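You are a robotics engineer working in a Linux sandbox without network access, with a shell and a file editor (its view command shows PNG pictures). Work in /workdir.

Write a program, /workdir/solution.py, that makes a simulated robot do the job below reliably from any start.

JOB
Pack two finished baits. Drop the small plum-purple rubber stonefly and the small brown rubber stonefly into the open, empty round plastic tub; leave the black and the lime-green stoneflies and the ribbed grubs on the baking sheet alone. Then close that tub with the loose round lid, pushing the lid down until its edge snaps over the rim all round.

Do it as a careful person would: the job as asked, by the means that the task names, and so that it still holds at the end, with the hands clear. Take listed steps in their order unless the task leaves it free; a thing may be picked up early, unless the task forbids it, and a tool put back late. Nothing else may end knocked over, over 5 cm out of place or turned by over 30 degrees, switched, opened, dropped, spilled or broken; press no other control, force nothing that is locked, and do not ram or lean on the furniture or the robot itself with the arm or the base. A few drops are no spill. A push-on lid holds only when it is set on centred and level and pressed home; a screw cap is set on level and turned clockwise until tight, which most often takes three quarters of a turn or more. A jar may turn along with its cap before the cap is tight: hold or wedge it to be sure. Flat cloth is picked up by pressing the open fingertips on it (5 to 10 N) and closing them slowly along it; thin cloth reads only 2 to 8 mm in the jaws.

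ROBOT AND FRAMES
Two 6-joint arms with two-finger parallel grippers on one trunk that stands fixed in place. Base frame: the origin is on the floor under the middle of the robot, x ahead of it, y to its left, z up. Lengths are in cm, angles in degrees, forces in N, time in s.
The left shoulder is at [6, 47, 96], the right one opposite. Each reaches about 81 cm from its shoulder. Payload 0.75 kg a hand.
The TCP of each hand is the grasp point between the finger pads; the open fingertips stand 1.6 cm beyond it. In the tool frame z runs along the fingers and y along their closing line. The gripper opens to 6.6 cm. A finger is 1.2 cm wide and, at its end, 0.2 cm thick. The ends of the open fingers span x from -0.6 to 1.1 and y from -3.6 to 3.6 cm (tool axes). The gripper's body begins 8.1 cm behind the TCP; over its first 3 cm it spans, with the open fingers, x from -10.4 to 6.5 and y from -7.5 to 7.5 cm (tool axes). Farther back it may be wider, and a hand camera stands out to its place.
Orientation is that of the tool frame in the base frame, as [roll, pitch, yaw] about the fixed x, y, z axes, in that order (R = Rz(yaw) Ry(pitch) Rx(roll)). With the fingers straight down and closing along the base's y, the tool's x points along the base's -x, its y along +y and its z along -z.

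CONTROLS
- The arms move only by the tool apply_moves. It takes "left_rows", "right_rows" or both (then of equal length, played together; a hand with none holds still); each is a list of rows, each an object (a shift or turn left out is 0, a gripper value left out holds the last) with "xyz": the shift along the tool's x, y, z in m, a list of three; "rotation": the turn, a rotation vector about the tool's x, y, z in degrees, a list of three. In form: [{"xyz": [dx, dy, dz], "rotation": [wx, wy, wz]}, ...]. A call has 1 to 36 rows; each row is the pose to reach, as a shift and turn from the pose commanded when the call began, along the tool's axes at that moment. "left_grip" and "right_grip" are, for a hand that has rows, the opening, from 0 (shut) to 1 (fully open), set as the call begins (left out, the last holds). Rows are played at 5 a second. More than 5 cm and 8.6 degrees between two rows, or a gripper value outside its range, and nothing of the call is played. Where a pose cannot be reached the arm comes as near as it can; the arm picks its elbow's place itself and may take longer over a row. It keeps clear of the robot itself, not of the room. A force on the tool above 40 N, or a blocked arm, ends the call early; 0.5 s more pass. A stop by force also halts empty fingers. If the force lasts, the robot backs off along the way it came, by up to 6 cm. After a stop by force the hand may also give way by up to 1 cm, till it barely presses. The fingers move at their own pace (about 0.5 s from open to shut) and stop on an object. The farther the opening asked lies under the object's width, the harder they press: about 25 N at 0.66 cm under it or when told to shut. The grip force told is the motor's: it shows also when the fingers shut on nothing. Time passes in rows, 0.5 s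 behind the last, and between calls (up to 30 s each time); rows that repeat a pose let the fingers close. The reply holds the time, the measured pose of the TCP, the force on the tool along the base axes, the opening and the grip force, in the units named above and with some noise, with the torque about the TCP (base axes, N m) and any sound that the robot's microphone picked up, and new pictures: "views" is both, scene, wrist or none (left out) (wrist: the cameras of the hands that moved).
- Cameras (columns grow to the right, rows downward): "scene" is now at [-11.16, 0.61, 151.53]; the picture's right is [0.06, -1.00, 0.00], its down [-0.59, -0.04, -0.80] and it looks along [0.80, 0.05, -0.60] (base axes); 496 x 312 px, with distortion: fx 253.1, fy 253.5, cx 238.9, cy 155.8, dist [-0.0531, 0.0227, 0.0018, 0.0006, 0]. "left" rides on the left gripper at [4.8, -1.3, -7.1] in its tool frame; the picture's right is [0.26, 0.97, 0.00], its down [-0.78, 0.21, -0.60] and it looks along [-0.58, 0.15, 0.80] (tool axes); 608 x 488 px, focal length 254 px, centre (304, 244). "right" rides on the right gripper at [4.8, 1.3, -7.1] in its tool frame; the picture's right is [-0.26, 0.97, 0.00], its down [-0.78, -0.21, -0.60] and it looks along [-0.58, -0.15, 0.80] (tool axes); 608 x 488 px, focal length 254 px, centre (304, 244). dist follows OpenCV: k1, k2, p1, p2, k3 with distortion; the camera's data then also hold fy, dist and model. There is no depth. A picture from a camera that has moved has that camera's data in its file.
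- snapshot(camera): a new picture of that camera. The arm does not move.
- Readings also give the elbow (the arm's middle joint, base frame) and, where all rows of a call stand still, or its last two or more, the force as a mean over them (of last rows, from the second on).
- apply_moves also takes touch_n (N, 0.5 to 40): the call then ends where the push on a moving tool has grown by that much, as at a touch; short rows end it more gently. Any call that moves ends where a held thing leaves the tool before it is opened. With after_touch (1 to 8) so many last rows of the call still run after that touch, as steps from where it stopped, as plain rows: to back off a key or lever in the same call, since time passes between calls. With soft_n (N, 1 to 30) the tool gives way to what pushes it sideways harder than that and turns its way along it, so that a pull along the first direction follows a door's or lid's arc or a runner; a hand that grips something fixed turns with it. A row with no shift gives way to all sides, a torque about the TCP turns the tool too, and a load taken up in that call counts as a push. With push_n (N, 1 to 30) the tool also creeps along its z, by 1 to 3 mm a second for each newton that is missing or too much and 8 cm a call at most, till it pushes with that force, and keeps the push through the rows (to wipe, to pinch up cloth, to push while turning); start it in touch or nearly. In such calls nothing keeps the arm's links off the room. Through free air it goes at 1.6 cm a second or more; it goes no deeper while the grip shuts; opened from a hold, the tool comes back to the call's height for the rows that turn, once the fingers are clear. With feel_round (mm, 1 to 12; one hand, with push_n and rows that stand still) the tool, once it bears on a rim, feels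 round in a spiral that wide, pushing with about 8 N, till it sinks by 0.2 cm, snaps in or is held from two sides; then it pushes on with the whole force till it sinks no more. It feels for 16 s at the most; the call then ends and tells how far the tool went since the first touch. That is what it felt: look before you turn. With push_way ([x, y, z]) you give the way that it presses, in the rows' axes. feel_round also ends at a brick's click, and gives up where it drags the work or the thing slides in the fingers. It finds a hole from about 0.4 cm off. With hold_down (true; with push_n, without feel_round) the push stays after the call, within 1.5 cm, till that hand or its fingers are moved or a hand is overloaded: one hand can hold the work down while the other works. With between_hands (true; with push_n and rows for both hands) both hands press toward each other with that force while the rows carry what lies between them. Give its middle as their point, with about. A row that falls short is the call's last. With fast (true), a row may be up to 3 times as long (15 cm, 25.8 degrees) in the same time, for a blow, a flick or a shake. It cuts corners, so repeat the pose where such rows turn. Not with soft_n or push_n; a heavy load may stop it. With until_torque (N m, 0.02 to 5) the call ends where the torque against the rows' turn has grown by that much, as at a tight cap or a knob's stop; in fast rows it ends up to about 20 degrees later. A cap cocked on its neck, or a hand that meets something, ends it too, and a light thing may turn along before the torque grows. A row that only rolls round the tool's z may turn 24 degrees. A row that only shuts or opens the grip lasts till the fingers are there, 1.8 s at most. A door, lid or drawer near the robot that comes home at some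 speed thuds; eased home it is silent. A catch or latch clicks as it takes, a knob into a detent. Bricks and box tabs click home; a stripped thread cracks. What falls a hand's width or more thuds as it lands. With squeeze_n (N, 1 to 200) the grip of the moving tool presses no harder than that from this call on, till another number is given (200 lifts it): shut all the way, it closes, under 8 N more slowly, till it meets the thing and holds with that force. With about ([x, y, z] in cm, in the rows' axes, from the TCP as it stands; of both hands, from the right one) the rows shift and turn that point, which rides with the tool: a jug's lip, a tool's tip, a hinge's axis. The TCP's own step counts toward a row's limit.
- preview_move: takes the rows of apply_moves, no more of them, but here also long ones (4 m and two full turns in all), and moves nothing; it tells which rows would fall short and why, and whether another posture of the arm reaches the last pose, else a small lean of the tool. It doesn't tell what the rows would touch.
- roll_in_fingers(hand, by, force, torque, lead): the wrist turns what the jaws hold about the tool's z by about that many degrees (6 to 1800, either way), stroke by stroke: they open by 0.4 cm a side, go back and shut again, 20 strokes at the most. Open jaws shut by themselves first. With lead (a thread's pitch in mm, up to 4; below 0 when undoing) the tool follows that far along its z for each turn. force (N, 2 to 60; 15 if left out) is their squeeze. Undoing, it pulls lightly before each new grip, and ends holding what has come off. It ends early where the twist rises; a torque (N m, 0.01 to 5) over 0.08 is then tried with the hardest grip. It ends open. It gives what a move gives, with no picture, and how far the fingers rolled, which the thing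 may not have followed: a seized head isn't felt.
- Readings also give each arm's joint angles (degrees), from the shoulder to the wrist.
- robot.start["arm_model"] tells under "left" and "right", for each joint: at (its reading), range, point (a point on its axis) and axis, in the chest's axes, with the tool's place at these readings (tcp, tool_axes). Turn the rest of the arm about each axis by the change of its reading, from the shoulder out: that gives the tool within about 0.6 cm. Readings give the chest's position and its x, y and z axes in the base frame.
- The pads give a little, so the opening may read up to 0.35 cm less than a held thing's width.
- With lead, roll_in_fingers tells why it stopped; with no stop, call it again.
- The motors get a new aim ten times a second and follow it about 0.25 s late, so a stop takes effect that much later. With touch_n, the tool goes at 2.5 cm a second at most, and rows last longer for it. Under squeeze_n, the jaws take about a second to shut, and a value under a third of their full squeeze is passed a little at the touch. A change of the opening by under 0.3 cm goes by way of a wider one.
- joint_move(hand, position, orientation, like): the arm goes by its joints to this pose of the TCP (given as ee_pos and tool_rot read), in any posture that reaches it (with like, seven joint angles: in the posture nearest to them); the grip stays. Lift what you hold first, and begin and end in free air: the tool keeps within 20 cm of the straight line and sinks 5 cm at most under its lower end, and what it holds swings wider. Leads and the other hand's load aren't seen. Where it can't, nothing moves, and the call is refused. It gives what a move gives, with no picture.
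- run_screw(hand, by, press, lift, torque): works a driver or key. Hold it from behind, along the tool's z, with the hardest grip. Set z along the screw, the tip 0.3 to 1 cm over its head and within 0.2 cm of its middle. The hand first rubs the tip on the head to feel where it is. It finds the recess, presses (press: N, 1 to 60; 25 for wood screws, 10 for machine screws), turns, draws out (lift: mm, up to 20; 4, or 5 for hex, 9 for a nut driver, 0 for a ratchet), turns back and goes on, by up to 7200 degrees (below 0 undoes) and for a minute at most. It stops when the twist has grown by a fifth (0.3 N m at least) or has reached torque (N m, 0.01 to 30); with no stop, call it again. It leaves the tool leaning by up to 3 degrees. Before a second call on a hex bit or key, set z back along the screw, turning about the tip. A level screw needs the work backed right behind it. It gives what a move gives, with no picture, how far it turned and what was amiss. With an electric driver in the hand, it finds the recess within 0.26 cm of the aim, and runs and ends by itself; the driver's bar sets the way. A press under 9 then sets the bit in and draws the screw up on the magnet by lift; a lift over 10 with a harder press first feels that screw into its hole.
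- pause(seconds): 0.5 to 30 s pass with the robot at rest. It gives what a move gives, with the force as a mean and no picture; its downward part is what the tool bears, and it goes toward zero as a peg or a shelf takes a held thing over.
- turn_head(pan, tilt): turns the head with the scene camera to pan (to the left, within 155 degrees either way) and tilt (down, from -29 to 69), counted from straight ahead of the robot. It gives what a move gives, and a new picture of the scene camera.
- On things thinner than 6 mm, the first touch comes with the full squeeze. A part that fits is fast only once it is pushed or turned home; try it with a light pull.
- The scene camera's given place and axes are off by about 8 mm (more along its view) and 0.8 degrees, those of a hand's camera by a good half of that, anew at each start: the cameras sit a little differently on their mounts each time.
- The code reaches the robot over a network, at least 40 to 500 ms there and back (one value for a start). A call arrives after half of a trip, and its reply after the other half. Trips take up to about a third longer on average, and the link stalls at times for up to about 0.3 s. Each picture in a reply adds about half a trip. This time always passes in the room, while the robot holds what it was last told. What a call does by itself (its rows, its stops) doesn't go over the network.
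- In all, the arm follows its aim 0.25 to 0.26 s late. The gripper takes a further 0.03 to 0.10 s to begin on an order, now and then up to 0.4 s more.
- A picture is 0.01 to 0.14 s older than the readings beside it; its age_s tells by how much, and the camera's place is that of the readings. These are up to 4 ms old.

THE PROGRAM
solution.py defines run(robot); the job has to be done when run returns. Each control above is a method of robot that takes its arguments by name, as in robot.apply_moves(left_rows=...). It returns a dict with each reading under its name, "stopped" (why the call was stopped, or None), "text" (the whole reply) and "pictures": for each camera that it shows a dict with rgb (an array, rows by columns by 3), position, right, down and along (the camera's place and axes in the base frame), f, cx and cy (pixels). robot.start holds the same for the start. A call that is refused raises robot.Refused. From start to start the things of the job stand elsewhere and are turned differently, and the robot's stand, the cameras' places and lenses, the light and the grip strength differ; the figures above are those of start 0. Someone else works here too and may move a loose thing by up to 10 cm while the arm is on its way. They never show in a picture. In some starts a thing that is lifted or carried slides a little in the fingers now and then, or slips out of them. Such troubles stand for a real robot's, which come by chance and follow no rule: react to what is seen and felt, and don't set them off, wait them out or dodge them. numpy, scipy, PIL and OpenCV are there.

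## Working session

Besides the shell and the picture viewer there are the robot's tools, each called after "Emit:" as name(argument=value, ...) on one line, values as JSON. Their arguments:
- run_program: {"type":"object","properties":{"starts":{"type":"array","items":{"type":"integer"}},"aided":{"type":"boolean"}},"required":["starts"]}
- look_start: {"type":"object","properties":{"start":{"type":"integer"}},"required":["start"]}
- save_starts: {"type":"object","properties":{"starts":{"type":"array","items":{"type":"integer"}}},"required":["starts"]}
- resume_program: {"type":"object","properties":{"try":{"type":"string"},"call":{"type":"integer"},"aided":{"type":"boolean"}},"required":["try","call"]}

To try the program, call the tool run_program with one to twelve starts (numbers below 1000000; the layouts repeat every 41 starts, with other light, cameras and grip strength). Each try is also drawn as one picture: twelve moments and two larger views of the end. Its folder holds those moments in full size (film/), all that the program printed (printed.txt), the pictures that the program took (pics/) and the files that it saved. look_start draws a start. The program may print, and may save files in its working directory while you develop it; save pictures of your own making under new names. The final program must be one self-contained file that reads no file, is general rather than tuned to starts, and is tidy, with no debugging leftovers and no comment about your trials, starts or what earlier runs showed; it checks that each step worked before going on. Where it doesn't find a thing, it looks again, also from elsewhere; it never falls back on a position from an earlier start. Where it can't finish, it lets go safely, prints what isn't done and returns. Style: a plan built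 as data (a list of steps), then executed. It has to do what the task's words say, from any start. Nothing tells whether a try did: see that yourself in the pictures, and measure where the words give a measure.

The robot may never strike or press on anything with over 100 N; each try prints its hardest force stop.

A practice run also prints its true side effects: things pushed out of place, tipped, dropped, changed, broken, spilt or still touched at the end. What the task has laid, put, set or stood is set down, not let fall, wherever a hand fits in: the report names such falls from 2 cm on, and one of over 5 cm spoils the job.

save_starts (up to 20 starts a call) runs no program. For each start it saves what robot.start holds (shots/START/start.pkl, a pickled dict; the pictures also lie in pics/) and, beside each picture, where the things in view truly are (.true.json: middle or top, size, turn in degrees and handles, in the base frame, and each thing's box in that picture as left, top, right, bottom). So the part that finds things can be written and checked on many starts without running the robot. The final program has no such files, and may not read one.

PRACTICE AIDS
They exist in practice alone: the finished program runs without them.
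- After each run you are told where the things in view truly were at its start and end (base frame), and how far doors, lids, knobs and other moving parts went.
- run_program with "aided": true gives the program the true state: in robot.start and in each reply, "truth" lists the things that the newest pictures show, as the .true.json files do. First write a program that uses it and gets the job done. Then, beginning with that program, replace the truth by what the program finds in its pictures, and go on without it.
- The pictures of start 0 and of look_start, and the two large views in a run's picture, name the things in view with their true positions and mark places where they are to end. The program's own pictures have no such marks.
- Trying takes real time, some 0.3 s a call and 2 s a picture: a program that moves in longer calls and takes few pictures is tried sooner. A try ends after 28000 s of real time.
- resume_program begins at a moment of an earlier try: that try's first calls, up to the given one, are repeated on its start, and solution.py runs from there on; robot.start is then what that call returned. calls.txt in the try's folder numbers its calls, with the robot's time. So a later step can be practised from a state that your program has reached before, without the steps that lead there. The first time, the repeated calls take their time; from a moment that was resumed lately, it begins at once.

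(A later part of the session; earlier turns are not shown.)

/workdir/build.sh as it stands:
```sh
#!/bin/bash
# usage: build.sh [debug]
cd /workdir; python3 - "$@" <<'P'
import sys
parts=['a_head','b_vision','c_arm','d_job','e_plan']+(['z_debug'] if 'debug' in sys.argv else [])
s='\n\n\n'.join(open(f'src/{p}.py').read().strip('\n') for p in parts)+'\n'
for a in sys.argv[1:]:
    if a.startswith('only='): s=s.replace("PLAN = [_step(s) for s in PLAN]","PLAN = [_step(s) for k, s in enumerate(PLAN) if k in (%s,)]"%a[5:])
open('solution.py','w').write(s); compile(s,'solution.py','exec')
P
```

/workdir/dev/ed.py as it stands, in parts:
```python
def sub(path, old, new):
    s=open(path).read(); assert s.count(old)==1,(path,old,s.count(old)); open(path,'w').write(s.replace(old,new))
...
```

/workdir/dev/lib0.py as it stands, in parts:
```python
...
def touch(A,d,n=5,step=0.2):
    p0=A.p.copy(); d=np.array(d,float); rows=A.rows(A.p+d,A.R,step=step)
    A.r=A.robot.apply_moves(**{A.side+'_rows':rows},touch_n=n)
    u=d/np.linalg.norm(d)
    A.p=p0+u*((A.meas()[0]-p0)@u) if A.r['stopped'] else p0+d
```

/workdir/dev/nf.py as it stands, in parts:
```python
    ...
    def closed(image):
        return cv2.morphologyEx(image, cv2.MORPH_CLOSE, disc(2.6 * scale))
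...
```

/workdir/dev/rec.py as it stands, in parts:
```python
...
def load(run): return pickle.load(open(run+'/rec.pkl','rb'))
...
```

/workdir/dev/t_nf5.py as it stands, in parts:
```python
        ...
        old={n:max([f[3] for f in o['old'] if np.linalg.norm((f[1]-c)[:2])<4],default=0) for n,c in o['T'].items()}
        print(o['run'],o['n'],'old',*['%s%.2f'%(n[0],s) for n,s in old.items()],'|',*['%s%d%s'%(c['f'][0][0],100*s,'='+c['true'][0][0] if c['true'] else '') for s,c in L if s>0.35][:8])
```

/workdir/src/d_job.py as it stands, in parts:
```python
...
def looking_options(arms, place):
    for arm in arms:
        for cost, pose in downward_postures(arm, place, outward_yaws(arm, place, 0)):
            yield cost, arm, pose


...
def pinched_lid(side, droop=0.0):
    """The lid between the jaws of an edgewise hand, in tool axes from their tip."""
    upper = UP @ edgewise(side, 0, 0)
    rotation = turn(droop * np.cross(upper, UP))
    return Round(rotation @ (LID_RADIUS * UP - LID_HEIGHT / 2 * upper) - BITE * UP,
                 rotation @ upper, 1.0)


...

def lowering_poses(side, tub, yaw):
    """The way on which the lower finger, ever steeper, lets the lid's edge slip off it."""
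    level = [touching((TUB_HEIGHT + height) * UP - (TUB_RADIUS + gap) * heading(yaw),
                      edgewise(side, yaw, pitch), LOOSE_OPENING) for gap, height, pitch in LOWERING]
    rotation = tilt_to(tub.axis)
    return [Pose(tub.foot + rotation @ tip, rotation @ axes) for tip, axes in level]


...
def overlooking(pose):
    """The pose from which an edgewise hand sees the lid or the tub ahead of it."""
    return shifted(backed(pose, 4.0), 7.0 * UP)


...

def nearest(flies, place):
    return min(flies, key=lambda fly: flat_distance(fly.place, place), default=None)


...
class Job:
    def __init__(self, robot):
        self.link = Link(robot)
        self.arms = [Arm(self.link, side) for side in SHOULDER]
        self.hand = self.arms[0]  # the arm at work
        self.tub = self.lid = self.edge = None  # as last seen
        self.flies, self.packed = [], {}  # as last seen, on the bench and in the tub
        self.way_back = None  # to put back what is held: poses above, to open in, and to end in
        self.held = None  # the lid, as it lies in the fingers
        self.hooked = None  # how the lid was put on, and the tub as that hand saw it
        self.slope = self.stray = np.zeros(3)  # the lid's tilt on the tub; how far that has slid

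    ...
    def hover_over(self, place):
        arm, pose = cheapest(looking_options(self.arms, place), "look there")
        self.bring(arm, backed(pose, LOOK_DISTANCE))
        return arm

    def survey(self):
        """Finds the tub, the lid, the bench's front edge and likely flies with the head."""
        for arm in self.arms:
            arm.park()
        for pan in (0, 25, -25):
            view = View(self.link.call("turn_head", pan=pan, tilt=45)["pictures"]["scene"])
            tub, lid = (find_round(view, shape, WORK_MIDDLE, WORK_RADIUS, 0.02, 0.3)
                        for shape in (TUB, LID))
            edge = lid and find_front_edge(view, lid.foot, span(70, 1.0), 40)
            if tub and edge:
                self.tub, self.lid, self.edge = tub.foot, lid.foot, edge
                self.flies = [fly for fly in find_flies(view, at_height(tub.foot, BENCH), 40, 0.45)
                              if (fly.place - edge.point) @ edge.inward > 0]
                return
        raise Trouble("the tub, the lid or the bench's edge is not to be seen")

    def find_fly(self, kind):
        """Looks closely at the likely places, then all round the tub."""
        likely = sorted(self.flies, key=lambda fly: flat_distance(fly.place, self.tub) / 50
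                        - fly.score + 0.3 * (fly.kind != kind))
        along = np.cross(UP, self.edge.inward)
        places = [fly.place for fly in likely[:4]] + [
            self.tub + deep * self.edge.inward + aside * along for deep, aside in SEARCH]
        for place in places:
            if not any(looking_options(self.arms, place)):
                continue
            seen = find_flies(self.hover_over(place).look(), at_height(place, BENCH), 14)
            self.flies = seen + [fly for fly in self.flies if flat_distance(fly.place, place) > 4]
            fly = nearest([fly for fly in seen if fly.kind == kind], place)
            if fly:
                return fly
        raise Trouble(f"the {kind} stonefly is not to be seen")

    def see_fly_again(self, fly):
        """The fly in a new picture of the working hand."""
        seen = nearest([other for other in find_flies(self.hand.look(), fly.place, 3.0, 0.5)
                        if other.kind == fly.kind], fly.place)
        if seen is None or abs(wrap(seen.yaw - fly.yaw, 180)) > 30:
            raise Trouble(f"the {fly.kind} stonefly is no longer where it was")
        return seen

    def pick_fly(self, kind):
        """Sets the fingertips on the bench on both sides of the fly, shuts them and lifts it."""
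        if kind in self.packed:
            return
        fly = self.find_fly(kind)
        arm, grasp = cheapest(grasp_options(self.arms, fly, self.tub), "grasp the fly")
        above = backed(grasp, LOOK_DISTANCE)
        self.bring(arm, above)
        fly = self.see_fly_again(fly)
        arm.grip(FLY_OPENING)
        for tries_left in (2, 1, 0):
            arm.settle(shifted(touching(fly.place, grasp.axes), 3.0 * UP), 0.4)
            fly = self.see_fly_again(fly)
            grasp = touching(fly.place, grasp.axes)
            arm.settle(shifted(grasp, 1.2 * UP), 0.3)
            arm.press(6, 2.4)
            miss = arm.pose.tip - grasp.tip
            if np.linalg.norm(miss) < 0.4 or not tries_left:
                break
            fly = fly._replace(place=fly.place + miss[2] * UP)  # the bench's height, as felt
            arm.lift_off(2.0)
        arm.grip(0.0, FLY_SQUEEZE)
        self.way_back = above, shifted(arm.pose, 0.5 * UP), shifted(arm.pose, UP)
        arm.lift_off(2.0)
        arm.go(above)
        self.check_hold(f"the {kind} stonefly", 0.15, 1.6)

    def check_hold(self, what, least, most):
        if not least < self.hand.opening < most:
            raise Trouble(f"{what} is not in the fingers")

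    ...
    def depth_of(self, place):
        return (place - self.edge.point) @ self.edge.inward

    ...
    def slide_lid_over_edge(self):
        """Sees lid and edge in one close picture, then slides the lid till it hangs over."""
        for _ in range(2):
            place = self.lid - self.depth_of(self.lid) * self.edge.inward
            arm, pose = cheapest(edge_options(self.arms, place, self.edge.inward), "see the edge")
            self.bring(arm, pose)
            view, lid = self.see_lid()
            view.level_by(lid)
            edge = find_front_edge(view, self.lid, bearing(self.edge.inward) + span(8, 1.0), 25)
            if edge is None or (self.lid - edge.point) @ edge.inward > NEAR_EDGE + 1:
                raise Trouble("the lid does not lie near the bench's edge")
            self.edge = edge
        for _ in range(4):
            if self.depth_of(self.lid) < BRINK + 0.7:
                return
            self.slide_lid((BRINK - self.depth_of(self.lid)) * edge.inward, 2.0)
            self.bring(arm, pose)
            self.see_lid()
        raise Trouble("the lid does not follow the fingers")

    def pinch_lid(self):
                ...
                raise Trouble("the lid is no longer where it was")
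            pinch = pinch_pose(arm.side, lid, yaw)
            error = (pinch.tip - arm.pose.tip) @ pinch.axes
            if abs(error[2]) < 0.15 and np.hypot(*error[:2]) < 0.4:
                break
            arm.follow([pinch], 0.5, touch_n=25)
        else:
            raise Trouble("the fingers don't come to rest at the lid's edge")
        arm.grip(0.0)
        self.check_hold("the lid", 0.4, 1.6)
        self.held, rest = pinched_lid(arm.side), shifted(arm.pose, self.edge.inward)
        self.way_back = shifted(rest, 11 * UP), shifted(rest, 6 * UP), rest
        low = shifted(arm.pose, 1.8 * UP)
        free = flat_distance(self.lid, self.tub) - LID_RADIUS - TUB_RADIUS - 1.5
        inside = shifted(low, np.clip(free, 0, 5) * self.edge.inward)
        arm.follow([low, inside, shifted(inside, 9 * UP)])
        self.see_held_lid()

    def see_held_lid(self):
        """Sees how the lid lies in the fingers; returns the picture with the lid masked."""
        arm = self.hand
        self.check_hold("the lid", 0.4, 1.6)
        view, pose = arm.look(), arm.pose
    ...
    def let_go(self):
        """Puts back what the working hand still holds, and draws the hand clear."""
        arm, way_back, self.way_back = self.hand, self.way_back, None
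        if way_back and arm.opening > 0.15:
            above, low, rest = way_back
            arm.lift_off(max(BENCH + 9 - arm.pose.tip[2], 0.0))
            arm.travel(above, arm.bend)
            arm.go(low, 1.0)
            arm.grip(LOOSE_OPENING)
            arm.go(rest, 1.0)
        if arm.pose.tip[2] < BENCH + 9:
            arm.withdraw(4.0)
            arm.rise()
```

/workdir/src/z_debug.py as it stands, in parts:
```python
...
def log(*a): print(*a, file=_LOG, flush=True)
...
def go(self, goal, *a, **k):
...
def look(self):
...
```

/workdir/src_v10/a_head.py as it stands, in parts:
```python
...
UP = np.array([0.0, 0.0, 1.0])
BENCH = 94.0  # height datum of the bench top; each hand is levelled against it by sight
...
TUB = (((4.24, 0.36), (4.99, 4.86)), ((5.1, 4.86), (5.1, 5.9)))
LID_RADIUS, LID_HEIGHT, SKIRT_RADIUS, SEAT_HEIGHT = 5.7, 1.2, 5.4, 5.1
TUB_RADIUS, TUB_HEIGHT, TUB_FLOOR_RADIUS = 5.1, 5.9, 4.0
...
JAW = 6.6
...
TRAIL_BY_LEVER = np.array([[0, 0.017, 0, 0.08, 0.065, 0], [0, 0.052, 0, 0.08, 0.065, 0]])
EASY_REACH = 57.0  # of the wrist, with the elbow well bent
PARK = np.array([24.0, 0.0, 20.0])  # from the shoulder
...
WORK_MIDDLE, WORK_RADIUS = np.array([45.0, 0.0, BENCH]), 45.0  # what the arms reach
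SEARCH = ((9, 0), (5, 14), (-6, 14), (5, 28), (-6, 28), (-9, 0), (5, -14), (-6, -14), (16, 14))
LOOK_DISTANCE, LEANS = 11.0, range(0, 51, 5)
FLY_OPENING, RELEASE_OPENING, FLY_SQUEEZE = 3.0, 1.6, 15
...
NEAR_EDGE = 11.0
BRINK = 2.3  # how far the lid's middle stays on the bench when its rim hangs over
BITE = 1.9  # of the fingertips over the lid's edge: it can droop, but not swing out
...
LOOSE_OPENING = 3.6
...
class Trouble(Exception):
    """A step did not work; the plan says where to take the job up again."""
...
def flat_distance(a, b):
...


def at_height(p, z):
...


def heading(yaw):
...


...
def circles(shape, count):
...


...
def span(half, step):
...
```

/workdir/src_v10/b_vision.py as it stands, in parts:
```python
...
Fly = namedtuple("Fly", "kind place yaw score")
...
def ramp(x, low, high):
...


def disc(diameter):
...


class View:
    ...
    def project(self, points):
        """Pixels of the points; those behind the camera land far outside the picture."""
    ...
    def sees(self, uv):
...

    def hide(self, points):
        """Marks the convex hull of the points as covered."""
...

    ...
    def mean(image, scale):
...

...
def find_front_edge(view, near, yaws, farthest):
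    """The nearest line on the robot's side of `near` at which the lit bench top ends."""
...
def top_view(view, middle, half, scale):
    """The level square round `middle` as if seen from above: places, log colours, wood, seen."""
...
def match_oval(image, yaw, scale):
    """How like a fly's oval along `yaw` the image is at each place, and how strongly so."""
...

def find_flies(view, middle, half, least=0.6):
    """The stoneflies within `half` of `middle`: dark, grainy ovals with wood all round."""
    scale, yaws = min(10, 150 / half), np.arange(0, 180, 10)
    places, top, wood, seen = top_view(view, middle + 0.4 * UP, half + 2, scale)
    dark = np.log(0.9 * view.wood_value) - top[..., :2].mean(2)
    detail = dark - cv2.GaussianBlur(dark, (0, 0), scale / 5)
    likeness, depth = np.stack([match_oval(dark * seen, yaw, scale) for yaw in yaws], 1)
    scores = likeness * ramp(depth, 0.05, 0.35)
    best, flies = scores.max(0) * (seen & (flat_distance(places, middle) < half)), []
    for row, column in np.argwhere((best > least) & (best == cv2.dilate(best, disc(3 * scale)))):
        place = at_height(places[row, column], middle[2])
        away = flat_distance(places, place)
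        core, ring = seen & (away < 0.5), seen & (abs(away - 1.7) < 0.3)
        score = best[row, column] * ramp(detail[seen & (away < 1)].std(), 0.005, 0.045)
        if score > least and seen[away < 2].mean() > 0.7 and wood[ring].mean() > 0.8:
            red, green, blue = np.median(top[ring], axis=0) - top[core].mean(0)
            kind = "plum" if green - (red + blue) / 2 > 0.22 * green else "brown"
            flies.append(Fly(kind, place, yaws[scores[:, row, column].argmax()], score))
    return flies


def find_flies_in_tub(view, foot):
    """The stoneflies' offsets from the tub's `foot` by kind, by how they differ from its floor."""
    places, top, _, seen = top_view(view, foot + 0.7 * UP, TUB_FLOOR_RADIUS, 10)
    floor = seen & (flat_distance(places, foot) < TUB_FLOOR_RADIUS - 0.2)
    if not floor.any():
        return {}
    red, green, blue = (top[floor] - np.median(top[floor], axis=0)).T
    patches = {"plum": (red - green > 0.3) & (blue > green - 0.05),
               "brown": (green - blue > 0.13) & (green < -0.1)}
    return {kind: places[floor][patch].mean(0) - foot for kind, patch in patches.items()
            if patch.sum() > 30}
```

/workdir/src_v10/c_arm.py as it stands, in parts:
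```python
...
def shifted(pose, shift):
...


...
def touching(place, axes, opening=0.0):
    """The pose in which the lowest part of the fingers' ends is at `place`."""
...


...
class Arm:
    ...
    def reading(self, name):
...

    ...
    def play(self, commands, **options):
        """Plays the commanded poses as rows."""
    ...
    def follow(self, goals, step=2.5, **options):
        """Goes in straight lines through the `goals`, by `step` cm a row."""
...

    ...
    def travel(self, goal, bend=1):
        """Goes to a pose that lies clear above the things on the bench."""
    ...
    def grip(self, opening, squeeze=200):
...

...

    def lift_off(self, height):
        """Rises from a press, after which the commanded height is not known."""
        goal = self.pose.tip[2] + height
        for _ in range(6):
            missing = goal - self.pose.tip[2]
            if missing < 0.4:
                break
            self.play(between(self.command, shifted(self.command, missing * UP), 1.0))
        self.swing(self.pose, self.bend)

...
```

```bash
cd /workdir && sed -i "s|'%s%d%s'%(c\['f'\]\[0\]\[0\],100\*s,'='+c\['true'\]\[0\]\[0\] if c\['true'\] else '')|'%s%d/%d%s'%(c['f'][0][0],100*s,100*c['x'][1],'='+c['true'][0][0] if c['true'] else '@%d,%d'%tuple((c['f'][1]-o['mid'])[:2]))|; s/\[:8\])/[:6])/" dev/t_nf5.py && python3 dev/t_nf5.py scene 0 | tail -n +15 | grep " [57] old" | cut -c1-170
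```

```text
010_start1 5 old p0.87 b0.86 | p88/95=p b87/100=b b84/71@17,23 b63/86@-8,-24
022_start2 5 old p0.89 b0.88 | p88/97=p b87/100=b b67/80@-16,-21 b64/85@-14,-22 b48/59@-18,-20
022_start7 5 old p0.74 b0.62 | p77/96=p b75/88@-12,-21 b72/79@-16,-18 b67/63@-17,-17 b64/81@-17,-5 b63/100=b
028_start0 5 old p0.71 b0.88 | b87/98=b b78/84@-18,3 b76/90@10,-23 b76/86@-21,3 b74/68@2,-20 p73/95=p
028_start3 5 old p0.52 b0.75 | b81/100=b b81/66@9,28 b69/86@-16,-18 p52/95=p
029_start4 5 old b0.73 | b74/98=b b64/60@15,23 p51/97@15,1
029_start5 5 old p0.88 b0.86 | p90/97=p b86/98=b b68/84@-14,-19 b68/78@-15,-19
029_start6 5 old p0.90 b0.87 | p91/100=p b87/100=b b66/82@-20,-18 b47/60@23,-13
030_start10 5 old p0.89 b0.89 | p89/95=p b88/100=b b82/85@-23,3 b80/89@-19,-23 b79/81@-23,-6 b75/81@-23,-20
030_start8 5 old p0.51 b0.59 | b72/82@-18,-20 b71/72@-23,-18 b59/98=b p54/96=p
035_start9 5 old p0.00 b0.83 | b90/100=b b65/80@-14,-27 b63/73@-15,-27 b53/60@-18,-26 p43/71@-14,-8
040_start11 5 old p0.79 b0.90 | b89/100=b p84/97=p b70/62@11,25 b64/83@-13,-20
040_start43 5 old p0.90 b0.66 | p89/92=p b72/82@-16,-23 b67/98=b b67/76@-18,-22 p51/60@-20,-21 p50/90@-23,-11
046_start12 5 old p0.87 b0.86 | p86/94=p b85/100=b b60/85@-16,-21 b43/55@9,28
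046_start13 5 old p0.90 b0.90 | b90/100=b p90/97=p
046_start14 5 old p0.90 b0.84 | p90/97=p b83/100=b b37/60@14,25
046_start15 5 old p0.00 b0.48 | b55/84@-17,-24 b48/100=b b43/78@-19,-24
055_start16 5 old p0.83 b0.00 | p84/96=p b64/84@-14,-21 p54/92@-18,-15
055_start17 7 old p0.55 b0.37 | b74/85@-19,-22 b56/95=p b55/100=b
055_start18 7 old p0.88 | p88/95=p b79/79@-13,-19 b78/86@-9,-22 b58/100@15,17 b52/86@-14,-6
055_start19 5 old p0.88 b0.85 | p88/94=p b86/100=b b60/85@-18,-22 b54/66@-20,-22
055_start20 5 old p0.91 b0.81 | p90/97=p b86/100=b b64/86@-7,-20
055_start21 5 old b0.88 | b89/100=b b77/83@-12,-24
055_start22 5 old p0.49 b0.87 | b87/100=b p51/100=p
055_start23 7 old p0.90 b0.61 | p90/100=p b81/87@-17,-20 b63/100=b
055_start24 5 old p0.89 b0.87 | p88/94=p b86/97=b b76/72@-25,-18 b76/86@-21,-21 b58/58@26,-17
055_start25 5 old p0.90 b0.89 | p91/97=p b88/100=b b64/60@13,25 b43/84@-12,-21
```

```bash
cd /workdir && grep -v "^     err" runs/055_start22/log.txt | awk '/^#/{n=substr($1,2)+0} n>=30&&n<=96' | grep "push_n\|_grip\|STOP\|stopped\|find_flies \|TROUBLE" | sed 's/  */ /g' | cut -c1-210; echo; for r in runs/055_start{18,19,20,21,23,24,25}; do awk '/^== /{s=$2} s=="pick"&&/push_n|_grip.: 0.0/' $r/log.txt | sed -e 's/  */ /g; s/ q \[[^]]*\]//' | cut -c1-110; done
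```

```text
#32 t65 l r2 {'left_grip': 1.0} tip [ 31.34 13.39 107.96] op 6.58 q [-53. 10. 70. -0. 95. 0.]
 find_flies ['brown [34.9 37.2] y70 s0.84'] 0.9s
 find_flies ['brown [35. 37.1] y70 s0.86'] 0.1s
#38 t79 l r2 {'left_grip': 0.4545454545454546} tip [ 34.84 37.14 104.97] op 3.0 q [-18. -10. 100. 0. 90. -88.]
 find_flies ['brown [35.4 37.6] y80 s0.82'] 0.1s
#42 t87 l r13 {'push_n': 6} tip [35.36 37.67 94.1 ] op 3.07 [3.9, -1.1, 22.3] q [-17. -6. 117. -0. 69. -87.]
#43 t90 l r2 {'left_grip': 0.0} tip [34.67 37.89 94.08] op 2.67 q [-17. -7. 118. 1. 70. -87.] stopped in row 1 (left hand): the force on the tool passed its limit at 40 N (the readings are from after the stop);
!! TROUBLE the left arm was stopped: stopped in row 1 (left hand): the force on the tool passed its limit at 40 N (the readings are from after the stop); the commanded pose is now the measured one
 find_flies ['brown [37.2 39.2] y70 s0.86'] 1.2s
#50 t110 l r2 {'left_grip': 1.0} tip [ 33.56 13.72 108.07] op 6.61 q [-50. 12. 68. -0. 95. 0.]
 find_flies ['brown [34.8 37.3] y70 s0.83'] 0.8s
 find_flies ['brown [34.9 37.1] y70 s0.87'] 0.1s
#56 t123 l r2 {'left_grip': 0.4545454545454546} tip [ 34.73 37.15 104.97] op 3.0 q [-18. -10. 100. -0. 90. -88.]
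 find_flies ['brown [35.3 37.7] y80 s0.81'] 0.1s
#60 t131 l r13 {'push_n': 6} tip [35.36 37.79 94.07] op 3.08 [5.0, -2.7, 22.8] q [-17. -6. 117. 0. 69. -87.]
#61 t134 l r2 {'left_grip': 0.0} tip [35.16 37.9 94.11] op 1.5 q [-17. -7. 118. 0. 69. -86.] stopped in row 1 (left hand): the force on the tool passed its limit at 40 N (the readings are from after the stop); 
!! TROUBLE the left arm was stopped: stopped in row 1 (left hand): the force on the tool passed its limit at 40 N (the readings are from after the stop); the commanded pose is now the measured one
 find_flies ['brown [37. 38.9] y60 s0.75'] 1.1s
#68 t155 l r2 {'left_grip': 1.0} tip [ 33.67 13.66 108.22] op 6.6 q [-50. 12. 67. 0. 95. 1.]
 find_flies ['brown [34.9 37.3] y70 s0.82'] 1.0s
 find_flies ['brown [34.9 37.1] y70 s0.87'] 0.1s
#74 t168 l r2 {'left_grip': 0.4545454545454546} tip [ 34.75 37.39 104.95] op 3.01 q [-18. -10. 100. 0. 90. -88.]
 find_flies ['brown [35.3 37.7] y70 s0.82'] 0.1s
#78 t176 l r13 {'push_n': 6} tip [35.39 37.77 94.07] op 3.05 [2.9, -1.1, 20.8] q [-17. -6. 117. 0. 69. -87.]
#79 t180 l r2 {'left_grip': 0.0} tip [34.93 37.9 94.07] op 0.72 q [-17. -7. 118. 0. 69. -86.]
#88 t199 l r2 {'left_grip': 0.24242424242424246} tip [31.66 12.59 95.12] op 1.57 q [-53. 13. 92. 0. 71. -0.]
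#92 t208 l r2 {'left_grip': 1.0} tip [ 31.07 12.7 107.92] op 6.54 q [-54. 15. 63. -0. 102. 0.]

#19 t44 l r13 {'push_n': 6} tip [41.06 6.87 94.56] op 2.91 [10.4, -5.7, 20.7]
#26 t55 l r13 {'push_n': 6} tip [40.89 7.09 94.62] op 3.01 [15.2, -10.5, 11.0]
#27 t57 l r2 {'left_grip': 0.0} tip [40.86 7.18 94.58] op 0.64
#54 t104 l r13 {'push_n': 6} tip [52.74 14.79 94.14] op 3.02 [9.6, -9.7, 9.5]
#55 t107 l r2 {'left_grip': 0.0} tip [52.73 14.83 94.12] op 0.7
#16 t32 l r13 {'push_n': 6} tip [34.26 21.36 94.28] op 2.98 [2.6, -2.0, 18.6]
#17 t34 l r2 {'left_grip': 0.0} tip [33.8 20.8 94.24] op 0.68
#41 t72 l r13 {'push_n': 6} tip [44.37 30.93 94.11] op 3.05 [8.5, -3.0, 20.3]
#42 t74 l r2 {'left_grip': 0.0} tip [43.76 30.53 94.08] op 0.73
#32 t66 l r13 {'push_n': 6} tip [45.93 27.1 93.99] op 3.01 [8.1, -2.7, 14.0]
#33 t69 l r2 {'left_grip': 0.0} tip [45.7 27.16 93.96] op 0.7
#58 t110 l r13 {'push_n': 6} tip [42.08 29.49 93.99] op 3.05 [5.0, -1.7, 18.2]
#59 t113 l r2 {'left_grip': 0.0} tip [41.86 29.48 93.97] op 0.66
#40 t97 r r13 {'push_n': 6} tip [44.96 -5.66 94.2 ] op 3.01 [16.3, 19.1, 14.0]
#41 t100 r r2 {'right_grip': 0.0} tip [44.94 -5.71 94.05] op 0.61
#81 t179 l r13 {'push_n': 6} tip [31.72 1.26 94.1 ] op 3.01 [6.8, -12.4, 18.1]
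#82 t181 l r2 {'left_grip': 0.0} tip [31.12 1.06 94.09] op 0.68
#36 t97 l r13 {'push_n': 6} tip [36.55 -0.84 94.18] op 3.03 [6.0, -8.4, 18.9]
#37 t99 l r2 {'left_grip': 0.0} tip [35.99 -1.03 94.17] op 0.68
#60 t143 l r13 {'push_n': 6} tip [36.97 15.62 94.04] op 3.02 [1.7, -3.7, 16.8]
#61 t146 l r2 {'left_grip': 0.0} tip [36.34 15.29 93.99] op 0.6
#18 t44 l r13 {'push_n': 6} tip [36.25 -6.26 94.01] op 3.01 [9.2, -16.3, 17.4]
#19 t46 l r2 {'left_grip': 0.0} tip [36.57 -6.1 93.97] op 0.65
#59 t129 l r13 {'push_n': 6} tip [34.74 15.27 93.86] op 2.9 [6.5, -7.1, 19.8]
#60 t132 l r2 {'left_grip': 0.0} tip [35.43 15.36 93.84] op 0.66
#31 t64 l r13 {'push_n': 6} tip [37.52 31.54 94.1 ] op 2.93 [3.6, -3.4, 17.3]
#32 t66 l r2 {'left_grip': 0.0} tip [37.93 31.48 94.1 ] op 0.62
#56 t103 l r13 {'push_n': 6} tip [29.36 28.85 94.1 ] op 2.98 [4.4, -2.8, 23.6]
#57 t106 l r2 {'left_grip': 0.0} tip [28.54 28.57 94.09] op 0.67
```

```bash
cd /workdir && python3 - <<'E'
import re,glob
import numpy as np
for run in sorted(glob.glob('runs/055*')+glob.glob('runs/029*')):
    L=[l for l in open(run+'/log.txt') if l.startswith(('#','=='))]; step=''
    for i,l in enumerate(L):
        if l.startswith('=='): step=l
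        if 'pick' in step and "_grip': 0.0" in l and 'stopped' not in l:
            tip=lambda l:np.array(re.search(r'tip \[(.*?)\]',l).group(1).split(),float)
            q=re.search(r' q \[(.*?)\]',l).group(1).split()
            print(run[5:],'q',*q[1:3],'F',re.search(r'op \S+ (\[.*?\])',L[i-1]).group(1),'shut',(tip(l)-tip(L[i-1])).round(2),'rise',(tip(L[i+1])-tip(l)).round(2))
E
```

```text
029_start0 q 34. 61. F [7.5, -3.9, 17.3] shut [ 0.56  0.51 -0.1 ] rise [-0.67 -0.38  0.73]
029_start0 q 17. 87. F [3.8, -2.1, 17.0] shut [-0.08  0.14 -0.07] rise [-0.16  0.04  0.75]
029_start1 q 34. 59. F [11.0, -8.5, 19.4] shut [-0.71 -0.83 -0.03] rise [0.5  1.   0.84]
029_start1 q 24. 76. F [6.6, -4.9, 17.5] shut [ 0.23 -0.11  0.  ] rise [-0.43  0.31  0.72]
029_start4 q 33. 62. F [14.2, -8.5, 10.4] shut [ 0.16  0.07 -0.1 ] rise [-0.2   0.13  1.37]
029_start4 q -5. 116. F [0.2, -2.4, 18.6] shut [ 0.32 -0.23 -0.02] rise [-0.66  0.53  0.6 ]
029_start5 q 14. 91. F [4.8, -2.2, 17.5] shut [ 0.18  0.8  -0.06] rise [-0.42 -0.57  0.7 ]
029_start5 q 19. 84. F [7.5, -4.0, 19.4] shut [0.33 0.15 0.01] rise [-0.71  0.1   0.62]
029_start6 q 20. 83. F [6.9, -4.1, 19.7] shut [0.13 0.08 0.02] rise [-0.39  0.19  0.53]
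029_start6 q -1. 111. F [4.8, -3.6, 19.4] shut [-0.15  0.26  0.  ] rise [-0.31  0.17  0.6 ]
029_start7 q 37. 56. F [14.8, -15.2, 13.1] shut [-0.15 -0.05  0.07] rise [-0.11  0.1   1.81]
029_start7 q 36. 58. F [15.8, -15.9, 13.2] shut [-0.38 -0.16  0.  ] rise [0.05 0.2  1.66]
029_start7 q 35. 59. F [13.1, -14.7, 12.3] shut [-0.03 -0.04 -0.01] rise [-0.21  0.18  1.36]
029_start7 q 35. 59. F [14.7, -14.5, 13.4] shut [-0.25 -0.15 -0.03] rise [-0.08  0.13  1.54]
029_start7 q 36. 58. F [14.7, -16.5, 12.8] shut [-0.4  -0.19 -0.01] rise [0.16 0.3  1.52]
055_start16 q 8. 100. F [5.4, -2.9, 21.9] shut [-0.03  0.41  0.  ] rise [-0.28 -0.23  0.58]
055_start17 q 25. 75. F [7.4, -4.0, 20.7] shut [0.19 0.15 0.04] rise [-0.4   0.05  0.49]
055_start18 q 34. 62. F [15.2, -10.5, 11.0] shut [-0.03  0.09 -0.04] rise [ 0.04 -0.02  1.43]
055_start18 q 36. 59. F [9.6, -9.7, 9.5] shut [-0.01  0.04 -0.02] rise [-0.02  0.01  1.43]
055_start19 q 8. 100. F [2.6, -2.0, 18.6] shut [-0.46 -0.56 -0.04] rise [0.24 0.73 0.7 ]
055_start19 q 13. 92. F [8.5, -3.0, 20.3] shut [-0.61 -0.4  -0.03] rise [0.36 0.53 0.73]
055_start20 q 19. 85. F [8.1, -2.7, 14.0] shut [-0.23  0.06 -0.03] rise [-0.03 -0.03  1.03]
055_start20 q 10. 97. F [5.0, -1.7, 18.2] shut [-0.22 -0.01 -0.02] rise [-0.24  0.11  0.59]
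055_start21 q 39. 52. F [16.3, 19.1, 14.0] shut [-0.02 -0.05 -0.15] rise [-0.17 -0.17  1.45]
055_start21 q 32. 63. F [6.8, -12.4, 18.1] shut [-0.6  -0.2  -0.01] rise [0.36 0.36 0.77]
055_start22 q 32. 62. F [16.2, -10.6, 13.7] shut [-0.05 -0.01 -0.07] rise [-0.14  0.1   1.37]
055_start22 q -7. 118. F [2.9, -1.1, 20.8] shut [-0.46  0.13  0.  ] rise [ 0.07 -0.01  0.75]
055_start23 q 34. 60. F [6.0, -8.4, 18.9] shut [-0.56 -0.19 -0.01] rise [0.32 0.28 0.52]
055_start23 q 18. 85. F [1.7, -3.7, 16.8] shut [-0.63 -0.33 -0.05] rise [0.5  0.56 0.77]
055_start24 q 41. 51. F [9.2, -16.3, 17.4] shut [ 0.32  0.16 -0.04] rise [-0.36 -0.04  1.28]
055_start24 q 16. 89. F [6.5, -7.1, 19.8] shut [ 0.69  0.09 -0.02] rise [-0.91  0.19  0.58]
055_start25 q 2. 108. F [3.6, -3.4, 17.3] shut [ 0.41 -0.06  0.  ] rise [-0.7   0.38  0.63]
055_start25 q -8. 120. F [4.4, -2.8, 23.6] shut [-0.82 -0.28 -0.01] rise [0.43 0.42 0.71]
```

```bash
cd /workdir && python3 - <<'E'
import glob,re
nf=nl=0
for run in sorted(glob.glob('runs/*')):
    try: L=open(run+'/log.txt').read().split('\n')
    except: continue
    step=''
    for l in L:
        if l.startswith('=='):
            step=l[3:]
        if "_grip': 0.0" in l:
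            nf+=step.startswith('pick'); nl+=step.startswith('pinch')
        if 'held' in l and 'stopped' in l or 'not in the fingers' in l: print(run,step,'|',re.sub(r' q \[.*?\]','',l)[:190])
print(nf,nl)
E
python3 - <<'E'
import sys; sys.path.insert(0,'/workdir/dev')
from rec import *
import glob
o=[]
for run in sorted(glob.glob('/workdir/runs/04[06]*')+glob.glob('/workdir/runs/055*')):
    s=[r['out'][2] for r in load(run) if r['f']=='fit_round' and r['step']=='find the things'][:2]; o.append(s)
o=np.array(o); print(o.min(0),np.median(o,0))
E
```

```text
runs/022_start2 pick up the brown stonefly | !! TROUBLE the brown stonefly is not in the fingers
runs/022_start7 pick up the brown stonefly | !! TROUBLE the brown stonefly is not in the fingers
runs/022_start7 pick up the brown stonefly | !! TROUBLE the brown stonefly is not in the fingers
runs/028_start0 pick up the plum stonefly | !! TROUBLE the plum stonefly is not in the fingers
runs/028_start0 pick up the plum stonefly | !! TROUBLE the plum stonefly is not in the fingers
runs/028_start0 pick up the plum stonefly | !! TROUBLE the plum stonefly is not in the fingers
runs/028_start0 pick up the plum stonefly | !! TROUBLE the plum stonefly is not in the fingers
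runs/030_start7 pinch the lid | #111 t226 r r7  tip [ 34.31 -22.94 103.65] op 0.0  stopped in row 7 (right hand): the held thing left the tool; the commanded pose is now the measured one
runs/030_start7 pinch the lid | !! TROUBLE the right arm was stopped: stopped in row 7 (right hand): the held thing left the tool; the commanded pose is now the measured one
runs/030_start7 hook the lid on the tub | #153 t307 r r11  tip [ 34.12 -23.4  103.69] op 0.0  stopped in row 11 (right hand): the held thing left the tool; the commanded pose is now the measured one
runs/030_start8 hook the lid on the tub | #105 t211 l r11  tip [ 35.6   -9.25 105.4 ] op 0.0  stopped in row 4 (left hand): the held thing left the tool; the commanded pose is now the measured one
runs/030_start8 hook the lid on the tub | !! TROUBLE the left arm was stopped: stopped in row 4 (left hand): the held thing left the tool; the commanded pose is now the measured one
runs/031_start7  | #93 t168 r r7  tip [ 37.3  -22.82 104.36] op 0.06  stopped in row 7 (right hand): the held thing left the tool; the commanded pose is now the measured one
runs/031_start7  | #300 t504 r r7  tip [ 37.06 -23.   104.59] op 0.02  stopped in row 7 (right hand): the held thing left the tool; the commanded pose is now the measured one
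runs/032_start3  | #373 t696 l r7  tip [ 27.6   -3.25 106.67] op 0.0  stopped in row 1 (left hand): the held thing left the tool; the commanded pose is now the measured one
runs/032_start7  | #91 t171 r r7  tip [ 39.17 -22.39 106.12] op 0.02  stopped in row 7 (right hand): the held thing left the tool; the commanded pose is now the measured one
runs/040_start8 hook the lid on the tub | !! TROUBLE the lid is not in the fingers
runs/041_start43 shorten the grip | !! TROUBLE the lid is not in the fingers
runs/055_start22 pinch the lid | !! TROUBLE the lid is not in the fingers
runs/055_start25 drop the brown stonefly | #62 t114 l r11  tip [ 34.91   9.81 108.12] op 0.0  stopped in row 11 (left hand): the held thing left the tool; the commanded pose is now the measured one
runs/055_start25 drop the brown stonefly | !! TROUBLE the left arm was stopped: stopped in row 11 (left hand): the held thing left the tool; the commanded pose is now the measured one
62 67
[0.57 0.75] [0.86 0.95]
```

```bash
cd /workdir && cat dev/ed.py && python3 - <<'E'
exec(open('dev/ed.py').read())
s=open(B).read()
i=s.index('def find_flies(view'); j=s.index('def find_flies_in_tub')
s=s[:i]+'''def closed(image, diameter):
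    """The image with its dark spots filled in, where they are narrower than `diameter`."""
    return cv2.morphologyEx(image, cv2.MORPH_CLOSE, disc(diameter))


def find_flies(view, middle, half, least=0.6):
    """The stoneflies within `half` of `middle`: dark, grainy ovals amid bare wood."""
    scale, yaws = min(10, 150 / half), np.arange(0, 180, 10)
    places, top, wood, seen = top_view(view, middle + 0.4 * UP, half + 2, scale)
    light = top[..., :2].mean(2) * seen
    dark = (closed(light, 2.6 * scale) - light) * closed(wood * seen, 2.6 * scale) * seen
    detail = dark - cv2.GaussianBlur(dark, (0, 0), scale / 5)
    likeness, depth = np.stack([match_oval(dark, yaw, scale) for yaw in yaws], 1)
    scores = likeness * ramp(depth, 0.05, 0.35)
    best, flies = scores.max(0) * (seen & (flat_distance(places, middle) < half)), []
    for row, column in np.argwhere((best > least) & (best == cv2.dilate(best, disc(3 * scale)))):
        place = at_height(places[row, column], middle[2])
        away = flat_distance(places, place)
        if seen[away < 2].mean() < 0.7:
            continue
        core, ring = seen & (away < 0.5), seen & (abs(away - 1.8) < 0.3)
        bare = ring & (wood > 0.5) & (dark < dark[core].mean() / 2)
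        score = (best[row, column] * ramp(detail[seen & (away < 1)].std(), 0.005, 0.045)
                 * ramp(bare.sum() / ring.sum(), 0.45, 0.65))
        if score > least:
            red, green, blue = np.median(top[bare], axis=0) - top[core].mean(0)
            kind = "plum" if green - (red + blue) / 2 > 0.22 * green else "brown"
            flies.append(Fly(kind, place, yaws[scores[:, row, column].argmax()], score))
    return flies


'''+s[j:]
open(B,'w').write(s)

sub(A,'SEARCH = ((9, 0), (5, 14), (-6, 14), (5, 28), (-6, 28), (-9, 0), (5, -14), (-6, -14), (16, 14))\n','SEARCH_RADIUS, SEARCH_LOOKS = 40.0, 12  # round the tub\n')
sub(A,"BRINK = 2.3  # how far the lid's middle stays on the bench when its rim hangs over","BRINK, BRINK_SLACK = 1.5, 0.8  # how far the lid's middle stays on the bench when it hangs over")
sub(D,"BRINK + 0.7","BRINK + BRINK_SLACK")

sub(D,'''            edge = lid and find_front_edge(view, lid.foot, span(70, 1.0), 40)
            if tub and edge:
                self.tub, self.lid, self.edge = tub.foot, lid.foot, edge
                self.flies = [fly for fly in find_flies(view, at_height(tub.foot, BENCH), 40, 0.45)
                              if (fly.place - edge.point) @ edge.inward > 0]
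                return
''','''            edge = lid and lid.support > 0.5 and find_front_edge(view, lid.foot, span(70, 1.0), 40)
            if tub and edge:
                self.tub, self.lid, self.edge = tub.foot, lid.foot, edge
                self.flies = [fly for fly in find_flies(view, tub.foot, SEARCH_RADIUS, 0.45)
                              if self.depth_of(fly.place) > -1]
                places, _, wood, seen = top_view(view, tub.foot, SEARCH_RADIUS, 0.5)
                self.bench = places[(closed(wood * seen, 8) > 0.5) & (self.depth_of(places) > 0)
                                    & (flat_distance(places, self.tub) > TUB_RADIUS)]
                return
''')
s=open(D).read()
i=s.index('    def find_fly(self'); j=s.index('    def see_fly_again')
s=s[:i]+'''    def find_fly(self, kind):
        """Looks closely at the likely places, then all over the bench round the tub."""
        likely = sorted(self.flies, key=lambda fly: flat_distance(fly.place, self.tub) / 50
                        - fly.score + 0.3 * (fly.kind != kind))[:3]
        unseen = self.bench
        for _ in range(SEARCH_LOOKS):
            if not likely and not len(unseen):
                break
            place = likely.pop(0).place if likely else search_place(unseen, self.tub, self.random)
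            unseen = unseen[flat_distance(unseen, place) > 4]
            if not any(looking_options(self.arms, place)):
                continue
            view = self.hover_over(place).look()
            seen = find_flies(view, at_height(place, BENCH), 14)
            self.flies = seen + [fly for fly in self.flies if flat_distance(fly.place, place) > 4]
            fly = nearest([fly for fly in seen if fly.kind == kind], place)
            if fly:
                return fly
            view.hide(self.tub + circles(TUB[1] + TUB[0], 20))
            in_sight = view.sees(view.project(unseen[:, None] + circles(((1.5, 0),), 4))).all(1)
            unseen = unseen[~in_sight | (flat_distance(unseen, place) > 12)]
        raise Trouble(f"the {kind} stonefly is not to be seen")

'''+s[j:]
open(D,'w').write(s)
sub(D,'''def nearest(flies, place):''','''def search_place(unseen, tub, random):
    """A place amid many `unseen` ones near the tub; chance makes each search look anew."""
    worth = (flat_distance(unseen[:, None], unseen) < 8) @ np.exp(-flat_distance(unseen, tub) / 20)
    return unseen[(worth * random.uniform(0.8, 1.0, len(unseen))).argmax()]


def nearest(flies, place):''')
sub(D,'''        self.flies, self.packed = [], {}  # as last seen, on the bench and in the tub
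        self.way_back = None  # to put back what is held: poses above, to open in, and to end in
''','''        self.flies, self.packed = [], {}  # as last seen, on the bench and in the tub
        self.bench, self.random = None, np.random.default_rng(0)  # places to search
        self.way_back = None  # to put back what is held: poses before and after the jaws open
''')
sub(D,'''        arm.grip(0.0, FLY_SQUEEZE)
        self.way_back = above, shifted(arm.pose, 0.5 * UP), shifted(arm.pose, UP)
''','''        arm.ease_off()
        arm.grip(0.0, FLY_SQUEEZE)
        self.way_back = [above, shifted(arm.pose, 0.5 * UP)], [above]
''')
sub(C,'''    def lift_off(self, height):''','''    def ease_off(self):
        """Takes most of a press's load off the fingertips, but leaves them in touch."""
        rise = np.clip((self.reading("force")[2] - LIGHT_TOUCH) / STIFFNESS, 0, 0.7)
        self.play([shifted(self.command, rise * UP)] * 2)

    def lift_off(self, height):''')
sub(A,'''EASY_REACH =''','''STIFFNESS, LIGHT_TOUCH = 16.0, 11.0  # N per cm; N, as read with the joints' friction
EASY_REACH =''')
sub(D,'''        arm.grip(0.0)
        self.check_hold("the lid", 0.4, 1.6)
        self.held, rest = pinched_lid(arm.side), shifted(arm.pose, self.edge.inward)
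        self.way_back = shifted(rest, 11 * UP), shifted(rest, 6 * UP), rest
        low = shifted(arm.pose, 1.8 * UP)
        free = flat_distance(self.lid, self.tub) - LID_RADIUS - TUB_RADIUS - 1.5
        inside = shifted(low, np.clip(free, 0, 5) * self.edge.inward)
        arm.follow([low, inside, shifted(inside, 9 * UP)])
        self.see_held_lid()
''','''        arm.grip(0.0)
        if not 0.4 < arm.opening < 1.6:
            arm.grip(JAW)
            raise Trouble("the jaws did not shut on the lid alone")
        self.held = pinched_lid(arm.side)
        inward = self.edge.inward * max(
            run for run in range(7) if not run or flat_distance(
                lid.foot + run * self.edge.inward, self.tub) > LID_RADIUS + TUB_RADIUS + 1)
        way = lowering_poses(arm.side, lid._replace(foot=lid.foot + inward), yaw, 0.0)
        self.way_back = [overlooking(way[0]), shifted(way[0], 2.3 * UP)], way
        low = shifted(arm.pose, 1.8 * UP)
        arm.follow([low, shifted(low, inward), shifted(low, inward + 9 * UP)])
        self.see_held_lid()
''')
sub(D,'''def lowering_poses(side, tub, yaw):
    """The way on which the lower finger, ever steeper, lets the lid's edge slip off it."""
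    level = [touching((TUB_HEIGHT + height) * UP - (TUB_RADIUS + gap) * heading(yaw),''','''def lowering_poses(side, tub, yaw, rim=TUB_HEIGHT):
    """The way on which the lower finger, ever steeper, lets the lid's edge slip off it."""
    level = [touching((rim + height) * UP - (TUB_RADIUS + gap) * heading(yaw),''')
sub(D,'''            above, low, rest = way_back
            arm.lift_off(max(BENCH + 9 - arm.pose.tip[2], 0.0))
            arm.travel(above, arm.bend)
            arm.go(low, 1.0)
            arm.grip(LOOSE_OPENING)
            arm.go(rest, 1.0)
''','''            (above, low), leaving = way_back
            arm.lift_off(max(BENCH + 9 - arm.pose.tip[2], 0.0))
            arm.travel(above, arm.bend)
            arm.go(low, 1.0)
            arm.grip(LOOSE_OPENING)
            for pose in leaving:
                arm.go(pose, 0.6)
''')
E
./build.sh debug && echo ok
```

```text
def sub(path, old, new):
    s=open(path).read(); assert s.count(old)==1,(path,old,s.count(old)); open(path,'w').write(s.replace(old,new))
def cut(path, start, end, new):
    s=open(path).read(); assert s.count(start)==1,(start,s.count(start)); i=s.index(start); j=s.index(end,i+1) if end else len(s)
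    open(path,'w').write(s[:i]+new+s[j:])
A,B,C,D,E=['/workdir/src/%s.py'%n for n in('a_head','b_vision','c_arm','d_job','e_plan')]
ok
```

Emit:
run_program(starts=[16,17,22,9,28], aided=true)

```text
start 16: the program ran to its end; ended at 396 s after 184 calls; force stops 0; side effects: none; picture: runs/056_start16/film.png
truly, at the start (base frame, cm): plum stonefly middle [39.1, 27.5, 94.3], turned -160.0 degrees; bait tub middle [40.1, 16.6, 97.0], turned -40.0 degrees; brown stonefly middle [54.8, 41.2, 94.3], turned -179.0 degrees; tool drawer middle [48.6, -27.4, 83.5], slid to 0.0 (shut 0.0, open 30.0); jug cap middle [66.9, 22.0, 101.2], turned -90.0 degrees; hook drawer middle [48.6, 15.4, 83.5], slid to 0.0 (shut 0.0, open 30.0)
truly, at the end (base frame, cm): bait tub middle [40.1, 16.6, 97.0], turned -40.0 degrees; brown stonefly middle [54.8, 41.2, 94.3], turned -179.0 degrees; tool drawer middle [48.6, -27.4, 83.5], slid to 0.0 (shut 0.0, open 30.0)
truly, parts that move: tool drawer slides from 0 (shut) to 300 (open) mm: 0 at the start, 0 to 0 on the way, 0 at the end; hook drawer slides from 0 (shut) to 300 (open) mm: 0 at the start, 0 to 0 on the way, 0 at the end
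pick up the plum stonefly: the plum stonefly is no longer where it was
pick up the brown stonefly: the brown stonefly is not in the fingers
pick up the brown stonefly: the brown stonefly is not in the fingers
pick up the brown stonefly: the brown stonefly is not in the fingers
pick up the brown stonefly: the brown stonefly is not in the fingers
pick up the brown stonefly: the brown stonefly is not in the fingers
not done: pick up the brown stonefly, drop the brown stonefly, slide the lid near the edge, slide the lid over the edge, pinch the lid, hook the lid on the tub, let the lid down, look at the lid, level the lid, press the lid home, leave the tub in its place

start 17: the program ran to its end; ended at 342 s after 145 calls; force stops 0; side effects: none; picture: runs/056_start17/film.png
truly, at the start (base frame, cm): plum stonefly middle [47.4, 19.6, 94.3], turned 132.0 degrees; bait tub middle [42.8, 7.9, 97.0], turned -92.0 degrees; brown stonefly middle [26.5, 19.9, 94.3], turned -98.0 degrees; tool drawer middle [43.6, -37.4, 83.5], slid to 0.0 (shut 0.0, open 30.0); jug cap middle [61.9, 12.0, 101.2], turned -90.0 degrees; tub lid middle [62.9, 9.7, 99.9], turned -90.0 degrees; tub lid middle [42.0, -10.0, 94.6], turned -90.0 degrees; hook drawer middle [43.6, 5.4, 83.5], slid to 0.0 (shut 0.0, open 30.0); plastisol puck middle [62.9, 9.7, 96.7], turned -90.0 degrees; bait tub middle [62.9, 9.7, 97.4], turned -90.0 degrees
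truly, at the end (base frame, cm): bait tub middle [41.5, 8.3, 97.0], turned -92.0 degrees; tool drawer middle [43.6, -37.4, 83.5], slid to 0.0 (shut 0.0, open 30.0); tub lid middle [41.5, 8.3, 99.6], turned -71.0 degrees
truly, parts that move: tool drawer slides from 0 (shut) to 300 (open) mm: 0 at the start, 0 to 0 on the way, 0 at the end; hook drawer slides from 0 (shut) to 300 (open) mm: 0 at the start, 0 to 0 on the way, 0 at the end
pick up the brown stonefly: the brown stonefly is no longer where it was
done

start 22: the program ran to its end; ended at 328 s after 151 calls; force stops 0; side effects: none; picture: runs/056_start22/film.png
truly, at the start (base frame, cm): plum stonefly middle [49.3, 17.0, 94.3], turned -63.0 degrees; bait tub middle [32.9, 13.9, 97.0], turned -152.0 degrees; brown stonefly middle [35.6, 38.8, 94.3], turned -107.0 degrees; jug cap middle [61.9, 22.0, 101.2], turned -90.0 degrees; tub lid middle [62.9, 19.7, 99.9], turned -90.0 degrees; tool drawer middle [43.6, -27.4, 83.5], slid to 0.0 (shut 0.0, open 30.0); tub lid middle [42.0, 0.0, 94.6], turned -90.0 degrees; hook drawer middle [43.6, 15.4, 83.5], slid to 0.0 (shut 0.0, open 30.0); plastisol puck middle [62.9, 19.7, 96.7], turned -90.0 degrees; bait tub middle [62.9, 19.7, 97.4], turned -90.0 degrees; spare measuring cup middle [42.0, -85.4, 99.8], turned 10.0 degrees
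truly, at the end (base frame, cm): bait tub middle [32.7, 13.4, 97.0], turned -152.0 degrees; tub lid middle [32.7, 13.4, 99.6], turned -74.0 degrees; chartreuse bottle cap middle [56.0, -77.0, 108.0], turned -90.0 degrees; tool drawer middle [43.6, -27.4, 83.5], slid to 0.0 (shut 0.0, open 30.0); chartreuse colorant bottle middle [56.0, -77.0, 100.3], turned -90.0 degrees; jug cap middle [61.9, 22.0, 101.2], turned -90.0 degrees; spare measuring cup middle [42.0, -85.4, 99.8], turned 10.0 degrees
truly, parts that move: tool drawer slides from 0 (shut) to 300 (open) mm: 0 at the start, 0 to 0 on the way, 0 at the end; hook drawer slides from 0 (shut) to 300 (open) mm: 0 at the start, 0 to 0 on the way, 0 at the end
pick up the brown stonefly: the brown stonefly is no longer where it was
done

start 9: the program ran to its end; ended at 332 s after 148 calls; force stops 0; side effects: none; picture: runs/056_start9/film.png
truly, at the start (base frame, cm): plum stonefly middle [52.5, 13.5, 94.3], turned -157.0 degrees; bait tub middle [41.6, 12.4, 97.0], turned 7.0 degrees; brown stonefly middle [32.0, 19.1, 94.3], turned 58.0 degrees; tool drawer middle [48.6, -37.4, 83.5], slid to 0.0 (shut 0.0, open 30.0); tub lid middle [47.0, -10.0, 94.6], turned -90.0 degrees; jug cap middle [66.9, 12.0, 101.2], turned -90.0 degrees; hook drawer middle [48.6, 5.4, 83.5], slid to 0.0 (shut 0.0, open 30.0); tub lid middle [67.9, 9.7, 99.9], turned -90.0 degrees; plastisol puck middle [67.9, 9.7, 96.7], turned -90.0 degrees
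truly, at the end (base frame, cm): bait tub middle [40.6, 12.6, 97.0], turned 10.0 degrees; tub lid middle [40.6, 12.6, 99.6], turned -82.0 degrees; tool drawer middle [48.6, -37.4, 83.5], slid to 0.0 (shut 0.0, open 30.0)
truly, parts that move: tool drawer slides from 0 (shut) to 300 (open) mm: 0 at the start, 0 to 0 on the way, 0 at the end; hook drawer slides from 0 (shut) to 300 (open) mm: 0 at the start, 0 to 0 on the way, 0 at the end
pick up the brown stonefly: the brown stonefly is no longer where it was
done

start 28: the program ran to its end; ended at 314 s after 150 calls; force stops 0; side effects: none; picture: runs/056_start28/film.png
truly, at the start (base frame, cm): plum stonefly middle [48.7, 15.3, 94.3], turned -64.0 degrees; bait tub middle [35.9, -5.9, 97.0], turned 61.0 degrees; brown stonefly middle [47.2, -8.0, 94.3], turned 119.0 degrees; tub lid middle [42.0, -25.0, 94.6], turned -90.0 degrees; hook drawer middle [43.6, -9.6, 83.5], slid to 0.0 (shut 0.0, open 30.0); jug cap middle [61.9, -3.0, 101.2], turned -90.0 degrees; tub lid middle [62.9, -5.3, 99.9], turned -90.0 degrees; plastisol puck middle [62.9, -5.3, 96.7], turned -90.0 degrees; bait tub middle [62.9, -5.3, 97.4], turned -90.0 degrees
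truly, at the end (base frame, cm): bait tub middle [34.1, -5.1, 97.0], turned 60.0 degrees; brown stonefly middle [34.4, -4.5, 94.7], turned 84.0 degrees; tool drawer middle [43.6, -52.4, 83.5], slid to 0.0 (shut 0.0, open 30.0)
truly, parts that move: hook drawer slides from 0 (shut) to 300 (open) mm: 0 at the start, 0 to 0 on the way, 0 at the end; tool drawer slides from 0 (shut) to 300 (open) mm: 0 at the start, 0 to 0 on the way, 0 at the end
pick up the plum stonefly: the plum stonefly is no longer where it was
done
```

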